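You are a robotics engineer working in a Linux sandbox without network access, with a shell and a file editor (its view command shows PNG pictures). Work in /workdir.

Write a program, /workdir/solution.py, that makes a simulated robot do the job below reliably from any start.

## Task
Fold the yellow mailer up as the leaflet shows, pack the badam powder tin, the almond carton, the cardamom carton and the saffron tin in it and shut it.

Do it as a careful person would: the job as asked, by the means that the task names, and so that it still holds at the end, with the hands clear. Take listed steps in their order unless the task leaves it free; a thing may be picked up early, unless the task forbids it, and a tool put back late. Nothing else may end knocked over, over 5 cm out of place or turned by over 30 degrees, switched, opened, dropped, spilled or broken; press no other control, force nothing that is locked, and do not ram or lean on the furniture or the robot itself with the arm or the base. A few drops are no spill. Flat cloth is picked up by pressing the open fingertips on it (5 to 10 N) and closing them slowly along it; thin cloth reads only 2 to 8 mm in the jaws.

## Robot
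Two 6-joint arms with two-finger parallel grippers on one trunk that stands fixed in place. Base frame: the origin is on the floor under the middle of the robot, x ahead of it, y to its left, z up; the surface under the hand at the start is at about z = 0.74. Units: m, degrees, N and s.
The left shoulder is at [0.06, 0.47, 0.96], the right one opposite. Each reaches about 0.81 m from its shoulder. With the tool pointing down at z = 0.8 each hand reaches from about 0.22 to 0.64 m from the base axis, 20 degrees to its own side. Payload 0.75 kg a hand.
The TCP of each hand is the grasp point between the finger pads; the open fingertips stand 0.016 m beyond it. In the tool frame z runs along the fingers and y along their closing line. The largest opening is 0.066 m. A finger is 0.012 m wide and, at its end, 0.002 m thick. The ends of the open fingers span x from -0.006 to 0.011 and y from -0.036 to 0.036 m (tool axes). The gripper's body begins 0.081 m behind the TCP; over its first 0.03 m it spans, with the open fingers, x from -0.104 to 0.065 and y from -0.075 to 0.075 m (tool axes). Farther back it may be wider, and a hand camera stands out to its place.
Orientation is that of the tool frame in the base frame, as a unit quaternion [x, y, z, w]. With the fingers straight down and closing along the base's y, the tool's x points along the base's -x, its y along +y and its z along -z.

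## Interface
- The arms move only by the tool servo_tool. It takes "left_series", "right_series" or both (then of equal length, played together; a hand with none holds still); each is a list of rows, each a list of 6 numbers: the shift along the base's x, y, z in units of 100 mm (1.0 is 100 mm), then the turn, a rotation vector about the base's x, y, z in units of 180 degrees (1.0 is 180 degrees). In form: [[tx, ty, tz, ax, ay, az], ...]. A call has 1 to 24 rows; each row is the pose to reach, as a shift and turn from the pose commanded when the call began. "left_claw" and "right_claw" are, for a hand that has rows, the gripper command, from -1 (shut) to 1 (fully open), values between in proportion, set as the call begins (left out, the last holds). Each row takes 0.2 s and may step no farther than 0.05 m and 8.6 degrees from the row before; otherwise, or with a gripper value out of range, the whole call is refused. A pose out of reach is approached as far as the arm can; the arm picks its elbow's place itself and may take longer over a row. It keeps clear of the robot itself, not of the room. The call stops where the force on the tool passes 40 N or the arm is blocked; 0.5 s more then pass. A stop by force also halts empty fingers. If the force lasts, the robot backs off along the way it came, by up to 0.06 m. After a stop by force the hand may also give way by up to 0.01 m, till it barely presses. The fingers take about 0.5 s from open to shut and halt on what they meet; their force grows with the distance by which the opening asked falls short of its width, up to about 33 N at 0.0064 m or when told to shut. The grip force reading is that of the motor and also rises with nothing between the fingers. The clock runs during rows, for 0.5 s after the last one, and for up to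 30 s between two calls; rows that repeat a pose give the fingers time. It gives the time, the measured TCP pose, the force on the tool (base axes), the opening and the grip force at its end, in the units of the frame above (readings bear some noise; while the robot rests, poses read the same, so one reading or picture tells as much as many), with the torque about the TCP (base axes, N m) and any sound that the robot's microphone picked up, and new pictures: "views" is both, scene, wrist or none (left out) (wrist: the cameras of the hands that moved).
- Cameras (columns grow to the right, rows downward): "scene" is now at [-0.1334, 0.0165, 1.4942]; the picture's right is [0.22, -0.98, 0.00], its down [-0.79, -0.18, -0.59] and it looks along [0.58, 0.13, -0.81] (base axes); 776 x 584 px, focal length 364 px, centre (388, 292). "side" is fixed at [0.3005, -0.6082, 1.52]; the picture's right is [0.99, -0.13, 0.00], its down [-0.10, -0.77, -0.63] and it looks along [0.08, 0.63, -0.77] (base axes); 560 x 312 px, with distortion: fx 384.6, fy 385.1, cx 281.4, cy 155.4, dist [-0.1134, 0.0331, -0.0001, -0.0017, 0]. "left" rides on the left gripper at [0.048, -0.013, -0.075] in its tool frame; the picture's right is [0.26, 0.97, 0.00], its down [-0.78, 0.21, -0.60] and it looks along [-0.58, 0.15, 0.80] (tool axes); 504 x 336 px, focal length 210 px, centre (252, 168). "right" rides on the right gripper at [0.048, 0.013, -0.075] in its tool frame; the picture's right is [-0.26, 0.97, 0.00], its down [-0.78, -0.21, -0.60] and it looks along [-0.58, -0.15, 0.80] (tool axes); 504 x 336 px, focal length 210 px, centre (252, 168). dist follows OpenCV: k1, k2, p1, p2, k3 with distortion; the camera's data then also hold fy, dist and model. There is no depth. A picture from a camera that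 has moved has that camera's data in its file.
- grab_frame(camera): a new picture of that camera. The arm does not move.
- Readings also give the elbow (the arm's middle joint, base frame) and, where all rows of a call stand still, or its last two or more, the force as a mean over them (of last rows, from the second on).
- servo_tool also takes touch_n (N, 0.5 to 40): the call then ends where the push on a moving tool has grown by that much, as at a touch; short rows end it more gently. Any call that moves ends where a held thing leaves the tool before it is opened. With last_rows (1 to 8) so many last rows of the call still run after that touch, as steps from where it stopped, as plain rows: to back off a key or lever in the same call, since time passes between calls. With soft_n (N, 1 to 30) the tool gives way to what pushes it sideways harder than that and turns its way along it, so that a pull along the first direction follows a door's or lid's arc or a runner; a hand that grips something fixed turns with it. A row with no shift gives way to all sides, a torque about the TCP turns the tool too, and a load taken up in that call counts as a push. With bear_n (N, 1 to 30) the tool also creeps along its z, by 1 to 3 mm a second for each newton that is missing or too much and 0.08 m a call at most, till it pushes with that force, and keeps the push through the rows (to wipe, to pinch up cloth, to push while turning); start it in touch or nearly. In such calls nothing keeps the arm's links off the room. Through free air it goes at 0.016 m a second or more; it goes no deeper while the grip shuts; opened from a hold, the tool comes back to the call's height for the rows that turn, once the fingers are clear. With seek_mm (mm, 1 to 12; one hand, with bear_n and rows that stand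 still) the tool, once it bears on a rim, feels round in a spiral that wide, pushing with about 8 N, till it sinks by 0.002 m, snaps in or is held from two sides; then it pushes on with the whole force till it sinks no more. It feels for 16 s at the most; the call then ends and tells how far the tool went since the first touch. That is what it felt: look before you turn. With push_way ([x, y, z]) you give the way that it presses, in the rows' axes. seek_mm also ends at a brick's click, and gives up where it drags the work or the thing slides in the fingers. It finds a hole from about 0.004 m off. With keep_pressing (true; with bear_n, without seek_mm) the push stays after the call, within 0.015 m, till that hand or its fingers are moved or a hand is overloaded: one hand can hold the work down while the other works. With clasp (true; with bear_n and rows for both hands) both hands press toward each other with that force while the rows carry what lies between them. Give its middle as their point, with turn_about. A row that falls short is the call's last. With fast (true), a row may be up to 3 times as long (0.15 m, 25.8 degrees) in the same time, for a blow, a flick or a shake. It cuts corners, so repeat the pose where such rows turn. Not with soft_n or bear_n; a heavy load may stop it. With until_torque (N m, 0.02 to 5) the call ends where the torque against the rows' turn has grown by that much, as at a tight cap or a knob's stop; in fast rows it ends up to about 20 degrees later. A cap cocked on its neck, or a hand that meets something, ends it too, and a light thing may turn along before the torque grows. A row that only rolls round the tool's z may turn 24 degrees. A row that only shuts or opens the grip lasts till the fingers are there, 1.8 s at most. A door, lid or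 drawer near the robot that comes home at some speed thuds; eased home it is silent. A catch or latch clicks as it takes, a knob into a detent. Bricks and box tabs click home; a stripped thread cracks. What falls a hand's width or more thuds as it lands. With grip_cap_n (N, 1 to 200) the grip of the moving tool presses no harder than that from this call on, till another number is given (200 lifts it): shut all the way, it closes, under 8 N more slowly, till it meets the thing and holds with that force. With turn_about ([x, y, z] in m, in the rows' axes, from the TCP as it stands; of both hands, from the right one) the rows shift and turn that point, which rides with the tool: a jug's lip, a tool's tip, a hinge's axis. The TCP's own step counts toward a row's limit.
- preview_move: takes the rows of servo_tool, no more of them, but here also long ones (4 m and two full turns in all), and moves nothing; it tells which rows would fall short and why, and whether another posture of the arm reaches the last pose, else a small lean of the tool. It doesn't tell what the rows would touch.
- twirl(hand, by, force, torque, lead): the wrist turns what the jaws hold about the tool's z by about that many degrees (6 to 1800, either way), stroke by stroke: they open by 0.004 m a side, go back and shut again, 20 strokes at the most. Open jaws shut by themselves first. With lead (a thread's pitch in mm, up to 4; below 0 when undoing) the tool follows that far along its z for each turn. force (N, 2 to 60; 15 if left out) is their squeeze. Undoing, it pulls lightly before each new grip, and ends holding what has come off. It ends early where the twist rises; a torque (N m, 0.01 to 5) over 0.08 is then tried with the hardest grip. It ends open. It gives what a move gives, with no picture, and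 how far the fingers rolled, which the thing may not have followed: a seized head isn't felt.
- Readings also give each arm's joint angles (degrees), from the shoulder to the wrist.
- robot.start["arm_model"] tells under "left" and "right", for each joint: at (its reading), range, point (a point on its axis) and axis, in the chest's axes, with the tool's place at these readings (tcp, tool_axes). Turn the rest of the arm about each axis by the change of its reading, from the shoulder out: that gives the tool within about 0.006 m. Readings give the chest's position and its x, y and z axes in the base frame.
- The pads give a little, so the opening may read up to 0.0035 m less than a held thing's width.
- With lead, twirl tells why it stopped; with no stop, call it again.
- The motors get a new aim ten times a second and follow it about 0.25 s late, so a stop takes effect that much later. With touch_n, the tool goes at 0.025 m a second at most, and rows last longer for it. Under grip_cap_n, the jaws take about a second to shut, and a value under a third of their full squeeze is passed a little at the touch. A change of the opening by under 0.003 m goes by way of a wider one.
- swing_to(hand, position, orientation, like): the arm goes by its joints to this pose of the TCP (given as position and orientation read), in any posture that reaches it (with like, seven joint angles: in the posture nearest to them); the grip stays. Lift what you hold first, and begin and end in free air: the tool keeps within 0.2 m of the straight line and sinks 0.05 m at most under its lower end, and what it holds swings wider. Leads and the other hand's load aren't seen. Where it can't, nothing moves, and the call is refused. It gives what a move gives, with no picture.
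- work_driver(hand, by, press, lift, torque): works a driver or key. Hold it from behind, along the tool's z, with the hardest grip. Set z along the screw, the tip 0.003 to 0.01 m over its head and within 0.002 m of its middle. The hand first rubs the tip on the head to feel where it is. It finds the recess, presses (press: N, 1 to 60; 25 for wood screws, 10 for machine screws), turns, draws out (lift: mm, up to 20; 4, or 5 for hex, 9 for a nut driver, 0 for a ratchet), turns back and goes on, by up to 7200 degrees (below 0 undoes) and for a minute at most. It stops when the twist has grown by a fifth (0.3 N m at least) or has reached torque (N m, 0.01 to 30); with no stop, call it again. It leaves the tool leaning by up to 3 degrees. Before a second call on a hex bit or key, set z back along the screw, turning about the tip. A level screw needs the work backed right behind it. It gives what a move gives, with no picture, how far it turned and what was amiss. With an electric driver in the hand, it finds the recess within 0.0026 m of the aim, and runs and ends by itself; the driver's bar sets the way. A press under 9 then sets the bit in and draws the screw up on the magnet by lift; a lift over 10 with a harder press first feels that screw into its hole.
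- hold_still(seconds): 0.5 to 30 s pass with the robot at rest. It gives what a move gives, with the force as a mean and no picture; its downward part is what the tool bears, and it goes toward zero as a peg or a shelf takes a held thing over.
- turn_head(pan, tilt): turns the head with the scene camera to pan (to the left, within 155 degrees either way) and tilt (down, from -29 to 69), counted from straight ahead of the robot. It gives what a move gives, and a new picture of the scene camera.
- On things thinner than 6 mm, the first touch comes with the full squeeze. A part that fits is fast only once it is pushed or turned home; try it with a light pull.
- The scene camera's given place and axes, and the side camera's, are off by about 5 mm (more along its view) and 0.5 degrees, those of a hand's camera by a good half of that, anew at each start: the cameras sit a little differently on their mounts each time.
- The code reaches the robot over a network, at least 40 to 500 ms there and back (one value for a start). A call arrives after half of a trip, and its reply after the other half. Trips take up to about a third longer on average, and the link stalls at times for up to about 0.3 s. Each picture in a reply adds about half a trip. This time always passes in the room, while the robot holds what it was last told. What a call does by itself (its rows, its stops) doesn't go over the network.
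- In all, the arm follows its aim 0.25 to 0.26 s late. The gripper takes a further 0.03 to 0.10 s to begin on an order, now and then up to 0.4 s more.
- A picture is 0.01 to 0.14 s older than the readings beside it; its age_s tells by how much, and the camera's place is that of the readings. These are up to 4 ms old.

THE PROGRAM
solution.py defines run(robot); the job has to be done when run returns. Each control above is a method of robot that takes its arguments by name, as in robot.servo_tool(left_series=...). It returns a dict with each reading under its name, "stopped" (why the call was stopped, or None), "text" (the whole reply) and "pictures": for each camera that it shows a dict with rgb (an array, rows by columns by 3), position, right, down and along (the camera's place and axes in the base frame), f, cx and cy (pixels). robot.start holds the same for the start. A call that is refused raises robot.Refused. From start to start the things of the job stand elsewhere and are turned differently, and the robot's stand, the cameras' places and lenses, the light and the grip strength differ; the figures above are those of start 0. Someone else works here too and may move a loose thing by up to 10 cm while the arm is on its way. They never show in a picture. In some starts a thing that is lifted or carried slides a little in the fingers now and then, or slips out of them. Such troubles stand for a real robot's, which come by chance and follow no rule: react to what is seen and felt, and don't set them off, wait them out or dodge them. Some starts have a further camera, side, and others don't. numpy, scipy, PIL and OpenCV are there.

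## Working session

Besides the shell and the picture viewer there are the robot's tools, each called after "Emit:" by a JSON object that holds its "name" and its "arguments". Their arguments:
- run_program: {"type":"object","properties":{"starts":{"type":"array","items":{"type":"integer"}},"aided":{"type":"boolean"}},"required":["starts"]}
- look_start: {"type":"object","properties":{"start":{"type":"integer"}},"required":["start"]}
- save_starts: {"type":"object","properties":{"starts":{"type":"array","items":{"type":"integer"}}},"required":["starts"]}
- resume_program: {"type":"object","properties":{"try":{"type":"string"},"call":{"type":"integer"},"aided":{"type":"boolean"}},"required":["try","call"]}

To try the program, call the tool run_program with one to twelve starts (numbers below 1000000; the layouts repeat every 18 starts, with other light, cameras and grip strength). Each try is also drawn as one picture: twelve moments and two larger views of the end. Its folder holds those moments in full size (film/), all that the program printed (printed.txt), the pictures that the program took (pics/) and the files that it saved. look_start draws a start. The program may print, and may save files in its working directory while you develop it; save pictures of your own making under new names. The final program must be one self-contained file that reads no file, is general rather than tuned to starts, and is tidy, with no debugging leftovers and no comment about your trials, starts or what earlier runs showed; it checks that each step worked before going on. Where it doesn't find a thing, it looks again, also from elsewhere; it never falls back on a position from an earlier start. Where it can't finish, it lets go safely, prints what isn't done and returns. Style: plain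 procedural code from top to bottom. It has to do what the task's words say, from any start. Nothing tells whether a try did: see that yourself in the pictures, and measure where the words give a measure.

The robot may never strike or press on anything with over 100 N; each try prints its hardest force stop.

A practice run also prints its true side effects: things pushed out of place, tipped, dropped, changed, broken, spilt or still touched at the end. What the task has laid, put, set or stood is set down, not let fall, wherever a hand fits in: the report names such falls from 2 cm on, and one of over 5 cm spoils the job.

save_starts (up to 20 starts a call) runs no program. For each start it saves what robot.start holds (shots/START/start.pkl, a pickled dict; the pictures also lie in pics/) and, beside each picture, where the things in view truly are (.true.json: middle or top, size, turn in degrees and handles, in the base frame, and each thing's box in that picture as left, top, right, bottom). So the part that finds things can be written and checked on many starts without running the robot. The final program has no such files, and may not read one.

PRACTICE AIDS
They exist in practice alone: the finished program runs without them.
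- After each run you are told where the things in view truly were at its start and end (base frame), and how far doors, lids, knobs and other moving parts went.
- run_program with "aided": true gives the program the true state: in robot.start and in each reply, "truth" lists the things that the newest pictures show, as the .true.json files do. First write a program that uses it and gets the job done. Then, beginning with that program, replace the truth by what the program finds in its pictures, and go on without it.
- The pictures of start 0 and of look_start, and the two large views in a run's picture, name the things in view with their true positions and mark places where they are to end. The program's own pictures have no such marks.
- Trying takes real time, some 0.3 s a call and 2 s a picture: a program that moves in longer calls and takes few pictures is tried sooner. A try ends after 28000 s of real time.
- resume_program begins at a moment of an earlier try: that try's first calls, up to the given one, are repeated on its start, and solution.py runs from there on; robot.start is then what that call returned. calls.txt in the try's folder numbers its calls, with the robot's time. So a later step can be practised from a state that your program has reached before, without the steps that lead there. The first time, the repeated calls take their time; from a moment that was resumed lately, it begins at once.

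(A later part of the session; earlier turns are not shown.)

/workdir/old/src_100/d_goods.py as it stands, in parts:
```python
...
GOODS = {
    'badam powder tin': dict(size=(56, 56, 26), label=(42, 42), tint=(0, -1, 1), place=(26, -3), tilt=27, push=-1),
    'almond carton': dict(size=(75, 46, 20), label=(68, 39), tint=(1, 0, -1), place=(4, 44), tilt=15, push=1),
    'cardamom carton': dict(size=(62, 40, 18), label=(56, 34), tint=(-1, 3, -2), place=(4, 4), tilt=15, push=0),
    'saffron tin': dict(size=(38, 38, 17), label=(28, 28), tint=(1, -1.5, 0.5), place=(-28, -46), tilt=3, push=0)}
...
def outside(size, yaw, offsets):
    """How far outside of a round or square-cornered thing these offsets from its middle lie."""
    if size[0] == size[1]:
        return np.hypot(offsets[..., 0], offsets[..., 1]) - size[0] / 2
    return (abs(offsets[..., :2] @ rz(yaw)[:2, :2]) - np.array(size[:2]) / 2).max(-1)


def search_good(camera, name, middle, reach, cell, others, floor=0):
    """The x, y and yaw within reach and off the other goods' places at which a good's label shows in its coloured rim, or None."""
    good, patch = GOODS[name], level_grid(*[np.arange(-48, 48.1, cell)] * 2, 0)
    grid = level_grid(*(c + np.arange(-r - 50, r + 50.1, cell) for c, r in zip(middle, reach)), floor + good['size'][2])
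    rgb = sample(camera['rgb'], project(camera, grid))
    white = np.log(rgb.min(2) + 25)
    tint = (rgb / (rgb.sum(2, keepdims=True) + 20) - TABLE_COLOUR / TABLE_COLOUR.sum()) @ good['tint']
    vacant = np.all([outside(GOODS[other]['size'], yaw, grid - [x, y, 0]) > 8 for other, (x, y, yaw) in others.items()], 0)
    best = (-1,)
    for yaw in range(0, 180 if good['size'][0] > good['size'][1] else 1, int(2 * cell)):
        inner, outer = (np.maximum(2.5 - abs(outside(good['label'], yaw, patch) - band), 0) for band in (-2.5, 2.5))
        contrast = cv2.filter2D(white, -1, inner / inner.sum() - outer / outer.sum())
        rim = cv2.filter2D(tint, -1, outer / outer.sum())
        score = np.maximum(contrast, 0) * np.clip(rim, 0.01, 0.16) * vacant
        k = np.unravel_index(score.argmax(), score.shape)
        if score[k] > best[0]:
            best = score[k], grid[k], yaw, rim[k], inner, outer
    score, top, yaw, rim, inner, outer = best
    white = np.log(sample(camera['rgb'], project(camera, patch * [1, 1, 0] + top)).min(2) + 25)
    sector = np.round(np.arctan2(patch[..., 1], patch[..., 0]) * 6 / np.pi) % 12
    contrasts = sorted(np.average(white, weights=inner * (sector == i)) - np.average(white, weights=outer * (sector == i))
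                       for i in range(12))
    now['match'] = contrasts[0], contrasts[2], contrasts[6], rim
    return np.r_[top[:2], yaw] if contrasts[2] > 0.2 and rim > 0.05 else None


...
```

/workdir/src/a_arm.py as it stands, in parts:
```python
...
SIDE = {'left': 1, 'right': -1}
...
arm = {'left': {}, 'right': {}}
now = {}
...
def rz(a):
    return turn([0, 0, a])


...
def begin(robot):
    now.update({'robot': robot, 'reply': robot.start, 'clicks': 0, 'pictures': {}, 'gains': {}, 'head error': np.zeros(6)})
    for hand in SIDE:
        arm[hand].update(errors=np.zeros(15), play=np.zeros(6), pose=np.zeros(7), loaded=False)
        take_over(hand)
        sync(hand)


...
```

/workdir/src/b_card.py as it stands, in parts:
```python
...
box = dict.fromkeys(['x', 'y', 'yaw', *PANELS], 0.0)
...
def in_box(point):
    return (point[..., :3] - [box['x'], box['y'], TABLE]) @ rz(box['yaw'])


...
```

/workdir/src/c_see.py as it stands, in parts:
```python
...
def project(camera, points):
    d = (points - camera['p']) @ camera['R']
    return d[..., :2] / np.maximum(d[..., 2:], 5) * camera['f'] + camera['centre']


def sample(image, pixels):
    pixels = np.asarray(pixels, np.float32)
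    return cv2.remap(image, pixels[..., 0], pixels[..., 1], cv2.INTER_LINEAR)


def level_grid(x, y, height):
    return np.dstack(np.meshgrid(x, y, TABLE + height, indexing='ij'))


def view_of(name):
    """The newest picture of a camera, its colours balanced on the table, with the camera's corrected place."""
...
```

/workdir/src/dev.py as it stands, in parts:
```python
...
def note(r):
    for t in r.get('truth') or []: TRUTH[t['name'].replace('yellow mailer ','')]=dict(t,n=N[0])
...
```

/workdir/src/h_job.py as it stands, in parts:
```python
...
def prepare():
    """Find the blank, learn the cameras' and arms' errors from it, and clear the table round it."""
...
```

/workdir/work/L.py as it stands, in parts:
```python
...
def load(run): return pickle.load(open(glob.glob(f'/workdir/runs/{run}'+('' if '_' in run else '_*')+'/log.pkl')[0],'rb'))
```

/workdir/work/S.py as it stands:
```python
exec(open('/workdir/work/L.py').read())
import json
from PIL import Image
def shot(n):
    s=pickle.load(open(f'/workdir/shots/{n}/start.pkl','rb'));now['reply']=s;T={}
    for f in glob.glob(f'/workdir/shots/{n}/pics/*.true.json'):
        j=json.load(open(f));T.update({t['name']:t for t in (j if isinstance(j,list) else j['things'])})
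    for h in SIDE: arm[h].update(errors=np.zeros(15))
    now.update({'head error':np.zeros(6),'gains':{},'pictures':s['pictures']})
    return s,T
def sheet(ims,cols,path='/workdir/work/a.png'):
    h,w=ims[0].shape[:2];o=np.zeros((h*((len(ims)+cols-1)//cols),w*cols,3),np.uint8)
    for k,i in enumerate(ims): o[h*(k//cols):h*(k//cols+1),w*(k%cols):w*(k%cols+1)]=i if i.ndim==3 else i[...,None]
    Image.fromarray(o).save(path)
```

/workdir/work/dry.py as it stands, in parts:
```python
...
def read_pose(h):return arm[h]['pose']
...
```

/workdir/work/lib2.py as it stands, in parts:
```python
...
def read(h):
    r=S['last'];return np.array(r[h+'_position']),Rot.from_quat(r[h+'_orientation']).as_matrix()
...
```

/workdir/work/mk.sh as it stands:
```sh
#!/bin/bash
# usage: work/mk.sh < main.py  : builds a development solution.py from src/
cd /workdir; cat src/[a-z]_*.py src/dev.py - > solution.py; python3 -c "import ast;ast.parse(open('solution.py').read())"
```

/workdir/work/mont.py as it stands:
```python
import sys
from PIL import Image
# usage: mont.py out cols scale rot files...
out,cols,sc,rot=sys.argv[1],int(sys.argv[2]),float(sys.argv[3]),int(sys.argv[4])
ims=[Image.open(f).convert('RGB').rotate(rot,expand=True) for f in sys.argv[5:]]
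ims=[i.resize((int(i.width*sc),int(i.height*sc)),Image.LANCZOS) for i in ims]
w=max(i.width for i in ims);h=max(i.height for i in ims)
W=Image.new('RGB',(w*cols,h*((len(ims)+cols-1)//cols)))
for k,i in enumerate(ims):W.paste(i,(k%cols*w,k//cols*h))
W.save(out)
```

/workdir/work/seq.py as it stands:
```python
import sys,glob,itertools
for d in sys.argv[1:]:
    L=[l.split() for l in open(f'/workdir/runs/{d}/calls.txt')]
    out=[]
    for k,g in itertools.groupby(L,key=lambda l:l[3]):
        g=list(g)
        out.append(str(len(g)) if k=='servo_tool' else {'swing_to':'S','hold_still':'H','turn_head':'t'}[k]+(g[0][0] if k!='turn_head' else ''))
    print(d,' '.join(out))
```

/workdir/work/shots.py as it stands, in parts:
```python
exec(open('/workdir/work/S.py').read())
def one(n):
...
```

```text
truly, at the end (base frame, m): yellow mailer middle [0.439, 0.002, 0.741], turned -91.0 degrees; badam powder tin middle [0.468, -0.053, 0.756], turned 31.0 degrees; yellow mailer inside top [0.443, 0.001, 0.743], turned -91.0 degrees; almond carton middle [0.444, 0.061, 0.753], turned 174.0 degrees; cardamom carton middle [0.441, 0.004, 0.752], turned 179.0 degrees; saffron tin middle [0.408, -0.046, 0.751], turned -165.0 degrees; yellow mailer left wall top middle [0.441, 0.107, 0.804], turned to 93.1 degrees (shut 90.0, open 0.0); yellow mailer right wall top middle [0.437, -0.104, 0.804], turned to 93.8 degrees (shut 90.0, open 0.0); yellow mailer left outer wall middle [0.441, 0.11, 0.773], turned to 89.6 degrees (shut 90.0, open 0.0); yellow mailer right outer wall middle [0.437, -0.107, 0.773], turned to 89.6 degrees (shut 90.0, open 0.0); yellow mailer left front ear middle [0.404, 0.107, 0.772], turned to 89.6 degrees (shut 90.0, open 0.0); yellow mailer left lid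 wing middle [0.44, 0.099, 0.779], turned to 88.6 degrees (shut 90.0, open 0.0); yellow mailer left inner wall middle [0.441, 0.103, 0.773], turned to 86.7 degrees (shut 90.0, open 0.0); yellow mailer right lid wing middle [0.437, -0.096, 0.779], turned to 88.2 degrees (shut 90.0, open 0.0); yellow mailer right front ear middle [0.4, -0.103, 0.772], turned to 89.6 degrees (shut 90.0, open 0.0); yellow mailer right inner wall middle [0.437, -0.1, 0.773], turned to 86.3 degrees (shut 90.0, open 0.0)
truly, parts that move: yellow mailer right outer wall turns from 90 (shut) to 0 (open) degrees: 0 at the start, -2.1 to 90.4 on the way, 89.6 at the end; yellow mailer right wall top turns from 90 (shut) to 0 (open) degrees: 0 at the start, -0.1 to 99.4 on the way, 93.8 at the end; yellow mailer left outer wall turns from 90 (shut) to 0 (open) degrees: 0 at the start, -2.2 to 93.3 on the way, 89.6 at the end; yellow mailer right inner wall turns from 90 (shut) to 0 (open) degrees: 0 at the start, -0.1 to 110.6 on the way, 86.3 at the end; yellow mailer left front ear turns from 90 (shut) to 0 (open) degrees: -0 at the start, -27.6 to 140 on the way, 89.6 at the end; yellow mailer right back ear turns from 90 (shut) to 0 (open) degrees: 0 at the start, -7.4 to 130 on the way, 89.6 at the end; yellow mailer left wall top turns from 90 (shut) to 0 (open) degrees: 0 at the start, -0.9 to 99.4 on the way, 93.1 at the end; yellow mailer right front ear turns from 90 (shut) to 0 (open) degrees: -0 at the start, -27.3 to 140.2 on the way, 89.6 at the end
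The mailer is folded, packed and shut.

start 706: the program ran to its end; ended at 1331 s after 429 calls; force stops 0; side effects: none; picture: runs/100_start706/film.png
truly, at the start (base frame, m): yellow mailer middle [0.303, 0.01, 0.741], turned -88.0 degrees; badam powder tin middle [0.39, 0.343, 0.753], turned -43.0 degrees; yellow mailer inside top [0.307, 0.011, 0.743], turned -88.0 degrees; almond carton middle [0.543, 0.243, 0.75], turned 58.0 degrees; cardamom carton middle [0.411, -0.322, 0.749], turned 91.0 degrees; saffron tin middle [0.254, -0.285, 0.748], turned 116.0 degrees; yellow mailer right inner wall middle [0.31, -0.199, 0.741], turned to 0.0 degrees (shut 90.0, open 0.0); yellow mailer right wall top middle [0.309, -0.164, 0.741], turned to 0.0 degrees (shut 90.0, open 0.0); yellow mailer right back ear middle [0.404, -0.121, 0.741], turned to 0.0 degrees (shut 90.0, open 0.0); yellow mailer right outer wall middle [0.308, -0.129, 0.741], turned to 0.0 degrees (shut 90.0, open 0.0); yellow mailer right lid wing middle [0.503, -0.103, 0.741], turned to 0.0 degrees (shut 90.0, open 0.0); yellow mailer left outer wall middle [0.298, 0.15, 0.741], turned to 0.0 degrees (shut 90.0, open 0.0); yellow mailer right front ear middle [0.211, -0.128, 0.741], turned to -0.0 degrees (shut 90.0, open 0.0); yellow mailer left wall top middle [0.296, 0.185, 0.741], turned to 0.0 degrees (shut 90.0, open 0.0); yellow mailer left back ear middle [0.394, 0.149, 0.741], turned to 0.0 degrees (shut 90.0, open 0.0); yellow mailer left inner wall middle [0.295, 0.219, 0.741], turned to 0.0 degrees (shut 90.0, open 0.0)
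truly, at the end (base frame, m): yellow mailer middle [0.43, -0.004, 0.741], turned -92.0 degrees; badam powder tin middle [0.457, -0.057, 0.756], turned -98.0 degrees; yellow mailer inside top [0.434, -0.004, 0.743], turned -92.0 degrees; almond carton middle [0.436, 0.055, 0.753], turned 174.0 degrees; cardamom carton middle [0.431, 0.0, 0.752], turned -3.0 degrees; saffron tin middle [0.4, -0.05, 0.751], turned 115.0 degrees; yellow mailer left wall top middle [0.433, 0.101, 0.804], turned to 92.3 degrees (shut 90.0, open 0.0); yellow mailer right wall top middle [0.426, -0.109, 0.804], turned to 93.6 degrees (shut 90.0, open 0.0); yellow mailer left outer wall middle [0.433, 0.105, 0.773], turned to 89.6 degrees (shut 90.0, open 0.0); yellow mailer right outer wall middle [0.426, -0.112, 0.773], turned to 89.6 degrees (shut 90.0, open 0.0); yellow mailer left front ear middle [0.396, 0.102, 0.772], turned to 89.6 degrees (shut 90.0, open 0.0); yellow mailer left lid wing middle [0.432, 0.094, 0.779], turned to 88.5 degrees (shut 90.0, open 0.0); yellow mailer right lid wing middle [0.426, -0.101, 0.779], turned to 88.4 degrees (shut 90.0, open 0.0); yellow mailer left inner wall middle [0.433, 0.098, 0.773], turned to 87.6 degrees (shut 90.0, open 0.0); yellow mailer right front ear middle [0.389, -0.108, 0.772], turned to 89.6 degrees (shut 90.0, open 0.0); yellow mailer right inner wall middle [0.426, -0.105, 0.773], turned to 86.3 degrees (shut 90.0, open 0.0)
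truly, parts that move: yellow mailer right inner wall turns from 90 (shut) to 0 (open) degrees: 0 at the start, -0.1 to 110.1 on the way, 86.3 at the end; yellow mailer right wall top turns from 90 (shut) to 0 (open) degrees: 0 at the start, -0.4 to 99.6 on the way, 93.6 at the end; yellow mailer right back ear turns from 90 (shut) to 0 (open) degrees: 0 at the start, -7.8 to 132.1 on the way, 89.6 at the end; yellow mailer right outer wall turns from 90 (shut) to 0 (open) degrees: 0 at the start, -3.2 to 90.4 on the way, 89.6 at the end; yellow mailer right lid wing turns from 90 (shut) to 0 (open) degrees: 0 at the start, -3.2 to 91.3 on the way, 88.4 at the end; yellow mailer left outer wall turns from 90 (shut) to 0 (open) degrees: 0 at the start, -2.1 to 94.1 on the way, 89.6 at the end; yellow mailer right front ear turns from 90 (shut) to 0 (open) degrees: -0 at the start, -30.6 to 139.4 on the way, 89.6 at the end; yellow mailer left wall top turns from 90 (shut) to 0 (open) degrees: 0 at the start, -0.8 to 99.2 on the way, 92.3 at the end
The mailer is folded, packed and shut.

start 707: the program ran to its end; ended at 1326 s after 457 calls; force stops 0; side effects: none; picture: runs/100_start707/film.png
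truly, at the start (base frame, m): yellow mailer middle [0.323, -0.087, 0.741], turned -120.0 degrees; badam powder tin middle [0.318, 0.184, 0.753], turned -34.0 degrees; yellow mailer inside top [0.326, -0.089, 0.743], turned -120.0 degrees; almond carton middle [0.527, 0.165, 0.75], turned 106.0 degrees; cardamom carton middle [0.382, -0.393, 0.749], turned 106.0 degrees; saffron tin middle [0.623, -0.295, 0.748], turned 113.0 degrees; yellow mailer right back ear middle [0.34, -0.252, 0.741], turned to 0.0 degrees (shut 90.0, open 0.0); yellow mailer back wall middle [0.408, -0.136, 0.741], turned to -0.0 degrees (shut 90.0, open 0.0); yellow mailer right lid wing middle [0.433, -0.289, 0.741], turned to 0.0 degrees (shut 90.0, open 0.0); yellow mailer right outer wall middle [0.253, -0.208, 0.741], turned to 0.0 degrees (shut 90.0, open 0.0); yellow mailer right wall top middle [0.236, -0.239, 0.741], turned to 0.0 degrees (shut 90.0, open 0.0); yellow mailer lid middle [0.491, -0.183, 0.741], turned to -0.0 degrees (shut 90.0, open 0.0); yellow mailer right inner wall middle [0.219, -0.268, 0.741], turned to 0.0 degrees (shut 90.0, open 0.0); yellow mailer left front ear middle [0.306, 0.078, 0.741], turned to -0.0 degrees (shut 90.0, open 0.0); yellow mailer front wall middle [0.238, -0.038, 0.741], turned to 0.0 degrees (shut 90.0, open 0.0); yellow mailer left outer wall middle [0.392, 0.035, 0.741], turned to 0.0 degrees (shut 90.0, open 0.0)
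truly, at the end (base frame, m): yellow mailer middle [0.443, 0.009, 0.741], turned -89.0 degrees; badam powder tin middle [0.476, -0.045, 0.756], turned -87.0 degrees; yellow mailer inside top [0.447, 0.009, 0.743], turned -89.0 degrees; almond carton middle [0.446, 0.07, 0.753], turned -3.0 degrees; cardamom carton middle [0.445, 0.014, 0.752], turned 180.0 degrees; saffron tin middle [0.412, -0.038, 0.751], turned 114.0 degrees; yellow mailer right wall top middle [0.445, -0.096, 0.804], turned to 94.2 degrees (shut 90.0, open 0.0); yellow mailer left wall top middle [0.441, 0.114, 0.804], turned to 92.7 degrees (shut 90.0, open 0.0); yellow mailer right outer wall middle [0.445, -0.1, 0.773], turned to 89.6 degrees (shut 90.0, open 0.0); yellow mailer left outer wall middle [0.441, 0.117, 0.773], turned to 89.6 degrees (shut 90.0, open 0.0); yellow mailer right lid wing middle [0.444, -0.089, 0.779], turned to 88.9 degrees (shut 90.0, open 0.0); yellow mailer left lid wing middle [0.441, 0.107, 0.779], turned to 88.4 degrees (shut 90.0, open 0.0); yellow mailer left front ear middle [0.404, 0.113, 0.773], turned to 89.6 degrees (shut 90.0, open 0.0); yellow mailer right inner wall middle [0.445, -0.093, 0.773], turned to 85.3 degrees (shut 90.0, open 0.0); yellow mailer left inner wall middle [0.441, 0.111, 0.773], turned to 87.3 degrees (shut 90.0, open 0.0); yellow mailer right back ear middle [0.481, -0.096, 0.771], turned to 89.6 degrees (shut 90.0, open 0.0)
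truly, parts that move: yellow mailer right back ear turns from 90 (shut) to 0 (open) degrees: 0 at the start, -7.3 to 133.6 on the way, 89.6 at the end; yellow mailer back wall turns from 90 (shut) to 0 (open) degrees: -0 at the start, -0 to 101.9 on the way, 86 at the end; yellow mailer right lid wing turns from 90 (shut) to 0 (open) degrees: 0 at the start, -4.9 to 91.4 on the way, 88.9 at the end; yellow mailer right outer wall turns from 90 (shut) to 0 (open) degrees: 0 at the start, -4.5 to 90.4 on the way, 89.6 at the end; yellow mailer right wall top turns from 90 (shut) to 0 (open) degrees: 0 at the start, -0.8 to 99.5 on the way, 94.2 at the end; yellow mailer lid turns from 90 (shut) to 0 (open) degrees: -0 at the start, -0.7 to 90.9 on the way, 90.8 at the end; yellow mailer right inner wall turns from 90 (shut) to 0 (open) degrees: 0 at the start, -0.3 to 108.2 on the way, 85.3 at the end; yellow mailer left front ear turns from 90 (shut) to 0 (open) degrees: -0 at the start, -29.7 to 139.9 on the way, 89.6 at the end
The mailer is folded, packed and shut.

start 708: the program ran to its end; ended at 173 s after 76 calls; force stops 0; side effects: almond carton was let fall 2 cm into its place; picture: runs/100_start708/film.png
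truly, at the start (base frame, m): yellow mailer middle [0.31, -0.021, 0.741], turned -79.0 degrees; badam powder tin middle [0.255, 0.283, 0.753], turned -114.0 degrees; yellow mailer inside top [0.314, -0.02, 0.743], turned -79.0 degrees; almond carton middle [0.404, 0.254, 0.75], turned -47.0 degrees; cardamom carton middle [0.474, -0.194, 0.749], turned -117.0 degrees; saffron tin middle [0.357, -0.337, 0.748], turned -53.0 degrees; yellow mailer left back ear middle [0.38, 0.13, 0.741], turned to 0.0 degrees (shut 90.0, open 0.0); yellow mailer left lid wing middle [0.48, 0.135, 0.741], turned to 0.0 degrees (shut 90.0, open 0.0); yellow mailer left outer wall middle [0.284, 0.116, 0.741], turned to 0.0 degrees (shut 90.0, open 0.0); yellow mailer left wall top middle [0.277, 0.151, 0.741], turned to 0.0 degrees (shut 90.0, open 0.0); yellow mailer left inner wall middle [0.271, 0.184, 0.741], turned to 0.0 degrees (shut 90.0, open 0.0); yellow mailer back wall middle [0.407, -0.002, 0.741], turned to -0.0 degrees (shut 90.0, open 0.0); yellow mailer lid middle [0.501, 0.016, 0.741], turned to -0.0 degrees (shut 90.0, open 0.0); yellow mailer left front ear middle [0.19, 0.093, 0.741], turned to -0.0 degrees (shut 90.0, open 0.0); yellow mailer right outer wall middle [0.337, -0.158, 0.741], turned to 0.0 degrees (shut 90.0, open 0.0); yellow mailer right wall top middle [0.344, -0.193, 0.741], turned to 0.0 degrees (shut 90.0, open 0.0)
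truly, at the end (base frame, m): yellow mailer middle [0.31, -0.021, 0.741], turned -79.0 degrees; badam powder tin middle [0.255, 0.283, 0.753], turned -114.0 degrees; yellow mailer inside top [0.314, -0.02, 0.743], turned -79.0 degrees; almond carton middle [0.373, 0.284, 0.75], turned -73.0 degrees; cardamom carton middle [0.474, -0.194, 0.749], turned -117.0 degrees; saffron tin middle [0.357, -0.337, 0.748], turned -53.0 degrees; purple t-shirt middle [0.403, -0.573, 0.77], its own corners (two of the hem, then the upper outer ends) [[0.396, -0.517, 0.745], [0.382, -0.543, 0.746], [0.419, -0.65, 0.745], [0.342, -0.495, 0.745]], the middle of its top edge [0.461, -0.535, 0.754], 25% lying open; washing basket middle [0.39, -0.58, 0.762], turned -90.0 degrees; yellow mailer right inner wall middle [0.35, -0.226, 0.741], turned to 0.0 degrees (shut 90.0, open 0.0); yellow mailer right wall top middle [0.344, -0.193, 0.741], turned to 0.0 degrees (shut 90.0, open 0.0); yellow mailer left inner wall middle [0.271, 0.184, 0.741], turned to 0.0 degrees (shut 90.0, open 0.0); yellow mailer right outer wall middle [0.337, -0.158, 0.741], turned to 0.0 degrees (shut 90.0, open 0.0); yellow mailer right front ear middle [0.241, -0.172, 0.741], turned to -0.0 degrees (shut 90.0, open 0.0); yellow mailer left wall top middle [0.277, 0.151, 0.741], turned to 0.0 degrees (shut 90.0, open 0.0); yellow mailer left back ear middle [0.38, 0.13, 0.741], turned to 0.0 degrees (shut 90.0, open 0.0); yellow mailer right back ear middle [0.431, -0.135, 0.741], turned to 0.0 degrees (shut 90.0, open 0.0)
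truly, parts that move: yellow mailer left back ear turns from 90 (shut) to 0 (open) degrees: 0 at the start, 0 to 0 on the way, 0 at the end; yellow mailer left lid wing turns from 90 (shut) to 0 (open) degrees: 0 at the start, 0 to 0 on the way, 0 at the end; yellow mailer left outer wall turns from 90 (shut) to 0 (open) degrees: 0 at the start, 0 to 0 on the way, 0 at the end; yellow mailer left wall top turns from 90 (shut) to 0 (open) degrees: 0 at the start, 0 to 0 on the way, 0 at the end; yellow mailer left inner wall turns from 90 (shut) to 0 (open) degrees: 0 at the start, 0 to 0 on the way, 0 at the end; yellow mailer back wall turns from 90 (shut) to 0 (open) degrees: -0 at the start, -0 to -0 on the way, -0 at the end; yellow mailer lid turns from 90 (shut) to 0 (open) degrees: -0 at the start, -0 to -0 on the way, -0 at the end; yellow mailer left front ear turns from 90 (shut) to 0 (open) degrees: -0 at the start, -0 to -0 on the way, -0 at the end
Stopped: the almond carton is in the way. Not done: making room, raising the front and back walls, folding the ears in, rolling the side walls in, packing the goods, shutting the lid

start 709: the program ran to its end; ended at 1272 s after 438 calls; force stops 0; side effects: none; picture: runs/100_start709/film.png
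truly, at the start (base frame, m): yellow mailer middle [0.313, -0.042, 0.741], turned -104.0 degrees; badam powder tin middle [0.368, 0.327, 0.753], turned 16.0 degrees; yellow mailer inside top [0.317, -0.043, 0.743], turned -104.0 degrees; almond carton middle [0.535, 0.247, 0.75], turned -34.0 degrees; cardamom carton middle [0.494, -0.319, 0.749], turned -54.0 degrees; saffron tin middle [0.28, -0.326, 0.748], turned 71.0 degrees; yellow mailer right back ear middle [0.375, -0.196, 0.741], turned to 0.0 degrees (shut 90.0, open 0.0); yellow mailer right lid wing middle [0.474, -0.206, 0.741], turned to 0.0 degrees (shut 90.0, open 0.0); yellow mailer right wall top middle [0.271, -0.211, 0.741], turned to 0.0 degrees (shut 90.0, open 0.0); yellow mailer right inner wall middle [0.263, -0.245, 0.741], turned to 0.0 degrees (shut 90.0, open 0.0); yellow mailer right outer wall middle [0.279, -0.177, 0.741], turned to 0.0 degrees (shut 90.0, open 0.0); yellow mailer left front ear middle [0.252, 0.113, 0.741], turned to -0.0 degrees (shut 90.0, open 0.0); yellow mailer left outer wall middle [0.347, 0.094, 0.741], turned to 0.0 degrees (shut 90.0, open 0.0); yellow mailer back wall middle [0.408, -0.065, 0.741], turned to -0.0 degrees (shut 90.0, open 0.0); yellow mailer left wall top middle [0.355, 0.128, 0.741], turned to 0.0 degrees (shut 90.0, open 0.0); yellow mailer front wall middle [0.218, -0.018, 0.741], turned to 0.0 degrees (shut 90.0, open 0.0)
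truly, at the end (base frame, m): yellow mailer middle [0.439, 0.001, 0.741], turned -90.0 degrees; badam powder tin middle [0.469, -0.052, 0.756], turned -38.0 degrees; yellow mailer inside top [0.443, 0.001, 0.743], turned -90.0 degrees; almond carton middle [0.444, 0.062, 0.753], turned -6.0 degrees; cardamom carton middle [0.443, 0.005, 0.752], turned -1.0 degrees; saffron tin middle [0.408, -0.047, 0.751], turned 160.0 degrees; yellow mailer left wall top middle [0.439, 0.106, 0.804], turned to 92.7 degrees (shut 90.0, open 0.0); yellow mailer right wall top middle [0.438, -0.104, 0.804], turned to 94.5 degrees (shut 90.0, open 0.0); yellow mailer left outer wall middle [0.439, 0.109, 0.773], turned to 89.6 degrees (shut 90.0, open 0.0); yellow mailer right outer wall middle [0.438, -0.108, 0.773], turned to 89.6 degrees (shut 90.0, open 0.0); yellow mailer left lid wing middle [0.439, 0.099, 0.779], turned to 88.5 degrees (shut 90.0, open 0.0); yellow mailer left front ear middle [0.402, 0.106, 0.773], turned to 89.6 degrees (shut 90.0, open 0.0); yellow mailer right lid wing middle [0.438, -0.097, 0.779], turned to 88.6 degrees (shut 90.0, open 0.0); yellow mailer left inner wall middle [0.439, 0.103, 0.773], turned to 87.2 degrees (shut 90.0, open 0.0); yellow mailer right inner wall middle [0.438, -0.101, 0.773], turned to 85.2 degrees (shut 90.0, open 0.0); yellow mailer left back ear middle [0.475, 0.106, 0.771], turned to 89.6 degrees (shut 90.0, open 0.0)
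truly, parts that move: yellow mailer right back ear turns from 90 (shut) to 0 (open) degrees: 0 at the start, -7.6 to 132.9 on the way, 89.6 at the end; yellow mailer right lid wing turns from 90 (shut) to 0 (open) degrees: 0 at the start, -3.1 to 92.3 on the way, 88.6 at the end; yellow mailer right wall top turns from 90 (shut) to 0 (open) degrees: 0 at the start, -0.7 to 99.3 on the way, 94.5 at the end; yellow mailer right inner wall turns from 90 (shut) to 0 (open) degrees: 0 at the start, -0.3 to 107.5 on the way, 85.2 at the end; yellow mailer right outer wall turns from 90 (shut) to 0 (open) degrees: 0 at the start, -3 to 90.4 on the way, 89.6 at the end; yellow mailer left front ear turns from 90 (shut) to 0 (open) degrees: -0 at the start, -32.6 to 143.3 on the way, 89.6 at the end; yellow mailer left outer wall turns from 90 (shut) to 0 (open) degrees: 0 at the start, -2.2 to 93.7 on the way, 89.6 at the end; yellow mailer back wall turns from 90 (shut) to 0 (open) degrees: -0 at the start, -0 to 99.8 on the way, 86.1 at the end
The mailer is folded, packed and shut.

start 715: the program ran to its end; ended at 1337 s after 438 calls; force stops 0; side effects: none; picture: runs/100_start715/film.png
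truly, at the start (base frame, m): yellow mailer middle [0.322, -0.011, 0.741], turned -83.0 degrees; badam powder tin middle [0.375, 0.282, 0.753], turned 122.0 degrees; yellow mailer inside top [0.326, -0.011, 0.743], turned -83.0 degrees; almond carton middle [0.599, 0.228, 0.75], turned 6.0 degrees; cardamom carton middle [0.347, -0.328, 0.749], turned 124.0 degrees; saffron tin middle [0.517, -0.237, 0.748], turned -144.0 degrees; yellow mailer right outer wall middle [0.34, -0.15, 0.741], turned to 0.0 degrees (shut 90.0, open 0.0); yellow mailer right wall top middle [0.345, -0.184, 0.741], turned to 0.0 degrees (shut 90.0, open 0.0); yellow mailer right front ear middle [0.244, -0.157, 0.741], turned to -0.0 degrees (shut 90.0, open 0.0); yellow mailer right inner wall middle [0.349, -0.218, 0.741], turned to 0.0 degrees (shut 90.0, open 0.0); yellow mailer right back ear middle [0.435, -0.132, 0.741], turned to 0.0 degrees (shut 90.0, open 0.0); yellow mailer front wall middle [0.225, -0.024, 0.741], turned to 0.0 degrees (shut 90.0, open 0.0); yellow mailer back wall middle [0.419, 0.002, 0.741], turned to -0.0 degrees (shut 90.0, open 0.0); yellow mailer left wall top middle [0.299, 0.162, 0.741], turned to 0.0 degrees (shut 90.0, open 0.0); yellow mailer left outer wall middle [0.304, 0.128, 0.741], turned to 0.0 degrees (shut 90.0, open 0.0); yellow mailer left inner wall middle [0.295, 0.196, 0.741], turned to 0.0 degrees (shut 90.0, open 0.0)
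truly, at the end (base frame, m): yellow mailer middle [0.438, 0.003, 0.741], turned -90.0 degrees; badam powder tin middle [0.467, -0.05, 0.756], turned 67.0 degrees; yellow mailer inside top [0.442, 0.003, 0.743], turned -90.0 degrees; almond carton middle [0.44, 0.061, 0.753], turned -5.0 degrees; cardamom carton middle [0.437, 0.006, 0.752], turned -180.0 degrees; saffron tin middle [0.406, -0.045, 0.751], turned -84.0 degrees; yellow mailer left wall top middle [0.438, 0.109, 0.804], turned to 93.2 degrees (shut 90.0, open 0.0); yellow mailer right wall top middle [0.439, -0.102, 0.804], turned to 93.6 degrees (shut 90.0, open 0.0); yellow mailer left outer wall middle [0.438, 0.112, 0.773], turned to 89.6 degrees (shut 90.0, open 0.0); yellow mailer right outer wall middle [0.439, -0.105, 0.773], turned to 89.6 degrees (shut 90.0, open 0.0); yellow mailer left front ear middle [0.4, 0.108, 0.773], turned to 89.6 degrees (shut 90.0, open 0.0); yellow mailer left lid wing middle [0.437, 0.101, 0.779], turned to 88.9 degrees (shut 90.0, open 0.0); yellow mailer right lid wing middle [0.438, -0.094, 0.779], turned to 88.3 degrees (shut 90.0, open 0.0); yellow mailer left inner wall middle [0.438, 0.105, 0.773], turned to 86.3 degrees (shut 90.0, open 0.0); yellow mailer right front ear middle [0.401, -0.102, 0.773], turned to 89.6 degrees (shut 90.0, open 0.0); yellow mailer right inner wall middle [0.439, -0.098, 0.773], turned to 86.4 degrees (shut 90.0, open 0.0)
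truly, parts that move: yellow mailer right outer wall turns from 90 (shut) to 0 (open) degrees: 0 at the start, -2.2 to 90.4 on the way, 89.6 at the end; yellow mailer right wall top turns from 90 (shut) to 0 (open) degrees: 0 at the start, -0.1 to 99.3 on the way, 93.6 at the end; yellow mailer right front ear turns from 90 (shut) to 0 (open) degrees: -0 at the start, -27.7 to 140.3 on the way, 89.6 at the end; yellow mailer right inner wall turns from 90 (shut) to 0 (open) degrees: 0 at the start, 0 to 110.4 on the way, 86.4 at the end; yellow mailer right back ear turns from 90 (shut) to 0 (open) degrees: 0 at the start, -7.3 to 133.3 on the way, 89.6 at the end; yellow mailer front wall turns from 90 (shut) to 0 (open) degrees: 0 at the start, 0 to 146.4 on the way, 88.5 at the end; yellow mailer back wall turns from 90 (shut) to 0 (open) degrees: -0 at the start, -0 to 100.8 on the way, 85.5 at the end; yellow mailer left wall top turns from 90 (shut) to 0 (open) degrees: 0 at the start, -0.7 to 98.9 on the way, 93.2 at the end
The mailer is folded, packed and shut.

start 720: the program ran to its end; ended at 1287 s after 453 calls; force stops 0; side effects: none; picture: runs/100_start720/film.png
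truly, at the start (base frame, m): yellow mailer middle [0.304, -0.055, 0.741], turned -75.0 degrees; badam powder tin middle [0.492, 0.294, 0.753], turned -32.0 degrees; yellow mailer inside top [0.308, -0.054, 0.743], turned -75.0 degrees; almond carton middle [0.391, 0.218, 0.75], turned -17.0 degrees; cardamom carton middle [0.569, -0.259, 0.749], turned -138.0 degrees; saffron tin middle [0.49, -0.243, 0.748], turned 14.0 degrees; yellow mailer left back ear middle [0.364, 0.1, 0.741], turned to 0.0 degrees (shut 90.0, open 0.0); yellow mailer left lid wing middle [0.464, 0.111, 0.741], turned to 0.0 degrees (shut 90.0, open 0.0); yellow mailer left inner wall middle [0.252, 0.148, 0.741], turned to 0.0 degrees (shut 90.0, open 0.0); yellow mailer left wall top middle [0.26, 0.115, 0.741], turned to 0.0 degrees (shut 90.0, open 0.0); yellow mailer left outer wall middle [0.269, 0.081, 0.741], turned to 0.0 degrees (shut 90.0, open 0.0); yellow mailer right outer wall middle [0.339, -0.19, 0.741], turned to 0.0 degrees (shut 90.0, open 0.0); yellow mailer right wall top middle [0.348, -0.224, 0.741], turned to 0.0 degrees (shut 90.0, open 0.0); yellow mailer right back ear middle [0.431, -0.161, 0.741], turned to 0.0 degrees (shut 90.0, open 0.0); yellow mailer right front ear middle [0.244, -0.209, 0.741], turned to -0.0 degrees (shut 90.0, open 0.0); yellow mailer back wall middle [0.399, -0.03, 0.741], turned to -0.0 degrees (shut 90.0, open 0.0)
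truly, at the end (base frame, m): yellow mailer middle [0.432, 0.006, 0.741], turned -90.0 degrees; badam powder tin middle [0.465, -0.046, 0.756], turned -65.0 degrees; yellow mailer inside top [0.436, 0.006, 0.743], turned -90.0 degrees; almond carton middle [0.434, 0.065, 0.753], turned 174.0 degrees; cardamom carton middle [0.431, 0.008, 0.752], turned -180.0 degrees; saffron tin middle [0.4, -0.04, 0.751], turned 74.0 degrees; yellow mailer left wall top middle [0.432, 0.111, 0.804], turned to 93.2 degrees (shut 90.0, open 0.0); yellow mailer right wall top middle [0.432, -0.099, 0.804], turned to 94.5 degrees (shut 90.0, open 0.0); yellow mailer left outer wall middle [0.432, 0.114, 0.773], turned to 89.6 degrees (shut 90.0, open 0.0); yellow mailer right outer wall middle [0.432, -0.103, 0.773], turned to 89.6 degrees (shut 90.0, open 0.0); yellow mailer left lid wing middle [0.431, 0.103, 0.779], turned to 89.0 degrees (shut 90.0, open 0.0); yellow mailer left inner wall middle [0.432, 0.107, 0.773], turned to 86.2 degrees (shut 90.0, open 0.0); yellow mailer right lid wing middle [0.432, -0.092, 0.779], turned to 88.9 degrees (shut 90.0, open 0.0); yellow mailer right front ear middle [0.395, -0.099, 0.773], turned to 89.6 degrees (shut 90.0, open 0.0); yellow mailer right inner wall middle [0.432, -0.096, 0.773], turned to 85.0 degrees (shut 90.0, open 0.0); yellow mailer left back ear middle [0.468, 0.111, 0.771], turned to 89.6 degrees (shut 90.0, open 0.0)
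truly, parts that move: yellow mailer left back ear turns from 90 (shut) to 0 (open) degrees: 0 at the start, -20.6 to 132.4 on the way, 89.6 at the end; yellow mailer left lid wing turns from 90 (shut) to 0 (open) degrees: 0 at the start, -0.2 to 92.3 on the way, 89 at the end; yellow mailer left inner wall turns from 90 (shut) to 0 (open) degrees: 0 at the start, 0 to 108.2 on the way, 86.2 at the end; yellow mailer left wall top turns from 90 (shut) to 0 (open) degrees: 0 at the start, -0.8 to 99.6 on the way, 93.2 at the end; yellow mailer left outer wall turns from 90 (shut) to 0 (open) degrees: 0 at the start, -8.1 to 93.7 on the way, 89.6 at the end; yellow mailer right outer wall turns from 90 (shut) to 0 (open) degrees: 0 at the start, -3.2 to 90.4 on the way, 89.6 at the end; yellow mailer right wall top turns from 90 (shut) to 0 (open) degrees: 0 at the start, -0.6 to 99.4 on the way, 94.5 at the end; yellow mailer right back ear turns from 90 (shut) to 0 (open) degrees: 0 at the start, -8 to 131.1 on the way, 89.6 at the end
The mailer is folded, packed and shut.
```

```bash
cd /workdir; python3 work/seq.py 100_start708; sed -n '14,76p' runs/100_start708/calls.txt | awk '{printf "%s:%s%s ", $1,$2,substr($4,1,2)}'; echo; P=runs/100_start708/pics; ls $P/*.png | xargs -n1 basename | tail -n +37 | tr '\n' ' '; python3 work/mont.py work/a.png 4 0.6 0 $(ls $P/*left.png | tail -n +13)
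```

```text
100_start708 S1 1 t 13 t 14 S33 1 t 10 t 10 t 10 t 7
14:43.4se 15:48.3se 16:54.9se 17:56.2se 18:57.4tu 19:63.4se 20:65.7se 21:68.3se 22:70.4se 23:71.7se 24:74.4se 25:75.7se 26:76.9se 27:78.4se 28:79.7se 29:80.6se 30:82.2se 31:83.1se 32:84.2se 33:85.2sw 34:86.1sw 35:91.3se 36:92.5tu 37:99.0se 38:101.3se 39:102.7se 40:104.2se 41:105.5se 42:106.5se 43:108.0se 44:108.9se 45:110.0se 46:114.5se 47:115.8tu 48:122.4se 49:125.0se 50:126.3se 51:127.8se 52:129.2se 53:130.1se 54:131.6se 55:132.5se 56:133.6se 57:138.2se 58:139.4tu 59:146.0se 60:148.4se 61:149.8se 62:151.3se 63:152.6se 64:153.6se 65:155.1se 66:156.0se 67:157.1se 68:161.8se 69:163.0tu 70:165.5se 71:167.0se 72:167.9se 73:168.9se 74:170.4se 75:171.3se 76:172.4se 
015_right.png 015_scene.png 019_scene.png 020_left.png 022_left.png 042_scene.png 043_left.png 045_left.png 056_scene.png 057_left.png 059_left.png 070_scene.png 071_left.png 072_left.png 083_scene.png 
```

View /workdir/work/a.png

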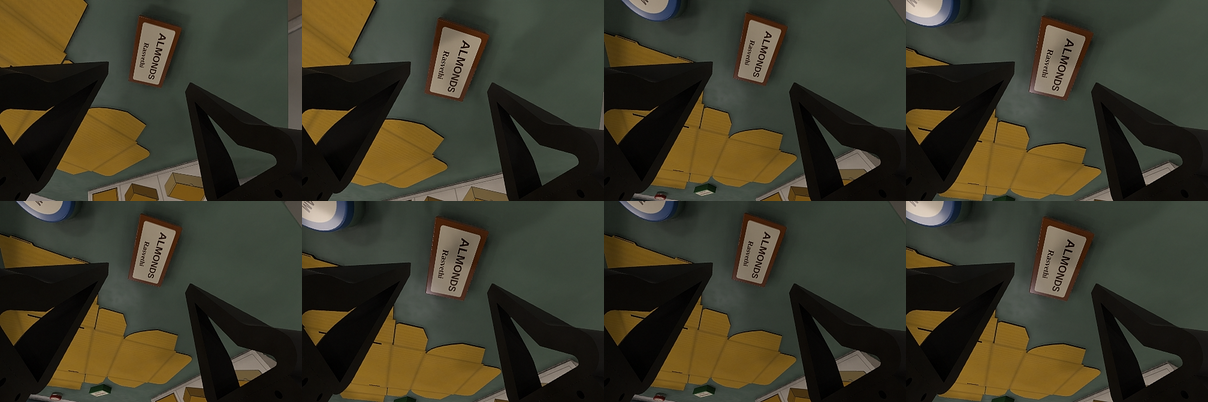

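```bash
cd /workdir && work/mk.sh <<'E'
def main(robot):
    note(robot.start);begin(robot);prepare()
E
```

```text
(no output)
```

Emit:
{"name": "run_program", "arguments": {"starts": [708], "aided": true}}

```text
start 708: the program ran to its end; ended at 116 s after 42 calls; force stops 0; side effects: none; picture: runs/101_start708/film.png
truly, at the start (base frame, m): yellow mailer middle [0.31, -0.021, 0.741], turned -79.0 degrees; badam powder tin middle [0.255, 0.283, 0.753], turned -114.0 degrees; yellow mailer inside top [0.314, -0.02, 0.743], turned -79.0 degrees; almond carton middle [0.404, 0.254, 0.75], turned -47.0 degrees; cardamom carton middle [0.474, -0.194, 0.749], turned -117.0 degrees; saffron tin middle [0.357, -0.337, 0.748], turned -53.0 degrees; yellow mailer left back ear middle [0.38, 0.13, 0.741], turned to 0.0 degrees (shut 90.0, open 0.0); yellow mailer left lid wing middle [0.48, 0.135, 0.741], turned to 0.0 degrees (shut 90.0, open 0.0); yellow mailer left outer wall middle [0.284, 0.116, 0.741], turned to 0.0 degrees (shut 90.0, open 0.0); yellow mailer left wall top middle [0.277, 0.151, 0.741], turned to 0.0 degrees (shut 90.0, open 0.0); yellow mailer left inner wall middle [0.271, 0.184, 0.741], turned to 0.0 degrees (shut 90.0, open 0.0); yellow mailer back wall middle [0.407, -0.002, 0.741], turned to -0.0 degrees (shut 90.0, open 0.0); yellow mailer lid middle [0.501, 0.016, 0.741], turned to -0.0 degrees (shut 90.0, open 0.0); yellow mailer left front ear middle [0.19, 0.093, 0.741], turned to -0.0 degrees (shut 90.0, open 0.0); yellow mailer right outer wall middle [0.337, -0.158, 0.741], turned to 0.0 degrees (shut 90.0, open 0.0); yellow mailer right wall top middle [0.344, -0.193, 0.741], turned to 0.0 degrees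 (shut 90.0, open 0.0)
truly, at the end (base frame, m): yellow mailer middle [0.31, -0.021, 0.741], turned -79.0 degrees; badam powder tin middle [0.255, 0.283, 0.753], turned -114.0 degrees; yellow mailer inside top [0.314, -0.02, 0.743], turned -79.0 degrees; almond carton middle [0.356, 0.301, 0.75], turned -89.0 degrees; cardamom carton middle [0.517, -0.283, 0.749], turned -180.0 degrees; saffron tin middle [0.357, -0.337, 0.748], turned -53.0 degrees; purple t-shirt middle [0.403, -0.573, 0.77], its own corners (two of the hem, then the upper outer ends) [[0.396, -0.517, 0.745], [0.382, -0.543, 0.746], [0.419, -0.65, 0.745], [0.342, -0.495, 0.745]], the middle of its top edge [0.461, -0.535, 0.754], 25% lying open; washing basket middle [0.39, -0.58, 0.762], turned -90.0 degrees; yellow mailer right inner wall middle [0.35, -0.226, 0.741], turned to 0.0 degrees (shut 90.0, open 0.0); yellow mailer right wall top middle [0.344, -0.193, 0.741], turned to 0.0 degrees (shut 90.0, open 0.0); yellow mailer left inner wall middle [0.271, 0.184, 0.741], turned to 0.0 degrees (shut 90.0, open 0.0); yellow mailer right outer wall middle [0.337, -0.158, 0.741], turned to 0.0 degrees (shut 90.0, open 0.0); yellow mailer right front ear middle [0.241, -0.172, 0.741], turned to -0.0 degrees (shut 90.0, open 0.0); yellow mailer left wall top middle [0.277, 0.151, 0.741], turned to 0.0 degrees (shut 90.0, open 0.0); yellow mailer right back ear middle [0.431, -0.135, 0.741], turned to 0.0 degrees (shut 90.0, open 0.0); yellow mailer left back ear middle [0.38, 0.13, 0.741], turned to 0.0 degrees (shut 90.0, open 0.0)
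truly, parts that move: yellow mailer left back ear turns from 90 (shut) to 0 (open) degrees: 0 at the start, 0 to 0 on the way, 0 at the end; yellow mailer left lid wing turns from 90 (shut) to 0 (open) degrees: 0 at the start, 0 to 0 on the way, 0 at the end; yellow mailer left outer wall turns from 90 (shut) to 0 (open) degrees: 0 at the start, 0 to 0 on the way, 0 at the end; yellow mailer left wall top turns from 90 (shut) to 0 (open) degrees: 0 at the start, 0 to 0 on the way, 0 at the end; yellow mailer left inner wall turns from 90 (shut) to 0 (open) degrees: 0 at the start, 0 to 0 on the way, 0 at the end; yellow mailer back wall turns from 90 (shut) to 0 (open) degrees: -0 at the start, -0 to -0 on the way, -0 at the end; yellow mailer lid turns from 90 (shut) to 0 (open) degrees: -0 at the start, -0 to -0 on the way, -0 at the end; yellow mailer left front ear turns from 90 (shut) to 0 (open) degrees: -0 at the start, -0 to -0 on the way, -0 at the end
```

```bash
cd /workdir && cat $(ls -d runs/*_start708 | tail -1)/out.txt | cut -c1-150 | tail -32
```

```text
15 [11, 11] x:310 y:-21 yaw:11 
MARK 18 the almond carton is in the way
19 almo [-1.3  0.9  0.9] c0.07 0.35 0.76 t0.23
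20 almo [-2.3 -0.1 -1.1] c0.05 0.21 0.77 t0.20
22 picked  | l off -1 1 -3 F8 w44.9 
26 set  | l off 1 1 0 F5 w44.9 
MARK 30 the cardamom carton is in the way
31 card [-0.5  1.7  0.9] c0.79 0.81 0.89 t0.26
32 card [-0.5  1.7 -1.1] c0.66 0.76 0.86 t0.24
34 picked  | r off -1 1 -1 F14 w38.7 
38 set  | r off 1 -2 0 F6 w38.7 
```

```bash
cd /workdir && cat > work/close.py <<'E'
exec(open('/workdir/work/S.py').read())
import re as _re
def closeups(run):
    "yield (n, name, camera, place, inside) for each sighting"
    L={l['n']:l for l in load(run)}
    for line in open(f'/workdir/runs/{run}/out.txt'):
        m=_re.match(r'(\d+) (bada|almo|card|saff) ',line)
        if not m: continue
        l=L[int(m[1])];st=l['state'];name=[g for g in GOODS if g.startswith(m[2])][0]
        arm.update(st['arm']);now.update(st['now'],reply=l['r'],pictures=l['r']['pictures']);box.update(st['box'])
        h=[k for k in l['r']['pictures'] if k in SIDE][0];p=read_pose(h)
        yield int(m[1]),name,view_of(h),st['places'][name],abs(in_box(p)[1])<110,dict(box)
if __name__=='__main__':
    D=[]
    for run in sorted(glob.glob('/workdir/runs/08[679]_*')+glob.glob('/workdir/runs/095_*')+glob.glob('/workdir/runs/101_*')):
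        run=run.split('/')[-1]
        for n,name,c,p,ins,b in closeups(run):
            D.append((run,n,name,{k:(c[k].astype(np.float16) if k=='rgb' else c[k]) for k in('p','R','f','centre','rgb')},p,ins,b))
    pickle.dump(D,open('/workdir/work/closeups.pkl','wb'));print(len(D))
E
python3 work/close.py; cat > work/t.py <<'E'
exec(open('/workdir/work/S.py').read())
src=open('/workdir/src/d_goods.py').read();exec(src.replace("now['match'] = ","now['top']=top,yaw,score;now['match'] = "))
D=pickle.load(open('/workdir/work/closeups.pkl','rb'));R=[]
for run,n,name,c,p,ins,b in D:
    if ins: continue
    c=dict(c,rgb=c['rgb'].astype(np.float32));search_good(c,name,p[:2],(8,8),1,{});top,yaw,_=now['top']
    g=level_grid(np.arange(-45,45,.5),np.arange(-45,45,.5),0)*[1,1,0]@rz(yaw).T+top
    im=np.uint8(np.clip(sample(c['rgb'],project(c,g)),0,255));o=abs(outside(GOODS[name]['label'],0,level_grid(np.arange(-45,45,.5),np.arange(-45,45,.5),0)))<.26
    im[o]=(255,0,255);R.append((now['match'][1],run,n,name,im))
R.sort(key=lambda r:r[0]);print(len(R),[(round(float(r[0]),2),r[1][-3:],r[2],r[3][:3]) for r in R[:12]]);sheet([r[4] for r in R[:12]],6)
E
python3 work/t.py
```

```text
484
348 [(-0.02, '310', 33, 'car'), (0.0, '407', 318, 'alm'), (0.07, '308', 20, 'alm'), (0.21, '708', 20, 'alm'), (0.27, '401', 21, 'alm'), (0.3, '509', 20, 'alm'), (0.33, '506', 20, 'alm'), (0.34, '212', 317, 'alm'), (0.34, '306', 21, 'alm'), (0.34, '214', 317, 'alm'), (0.35, '318', 312, 'alm'), (0.35, '708', 19, 'alm')]
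```

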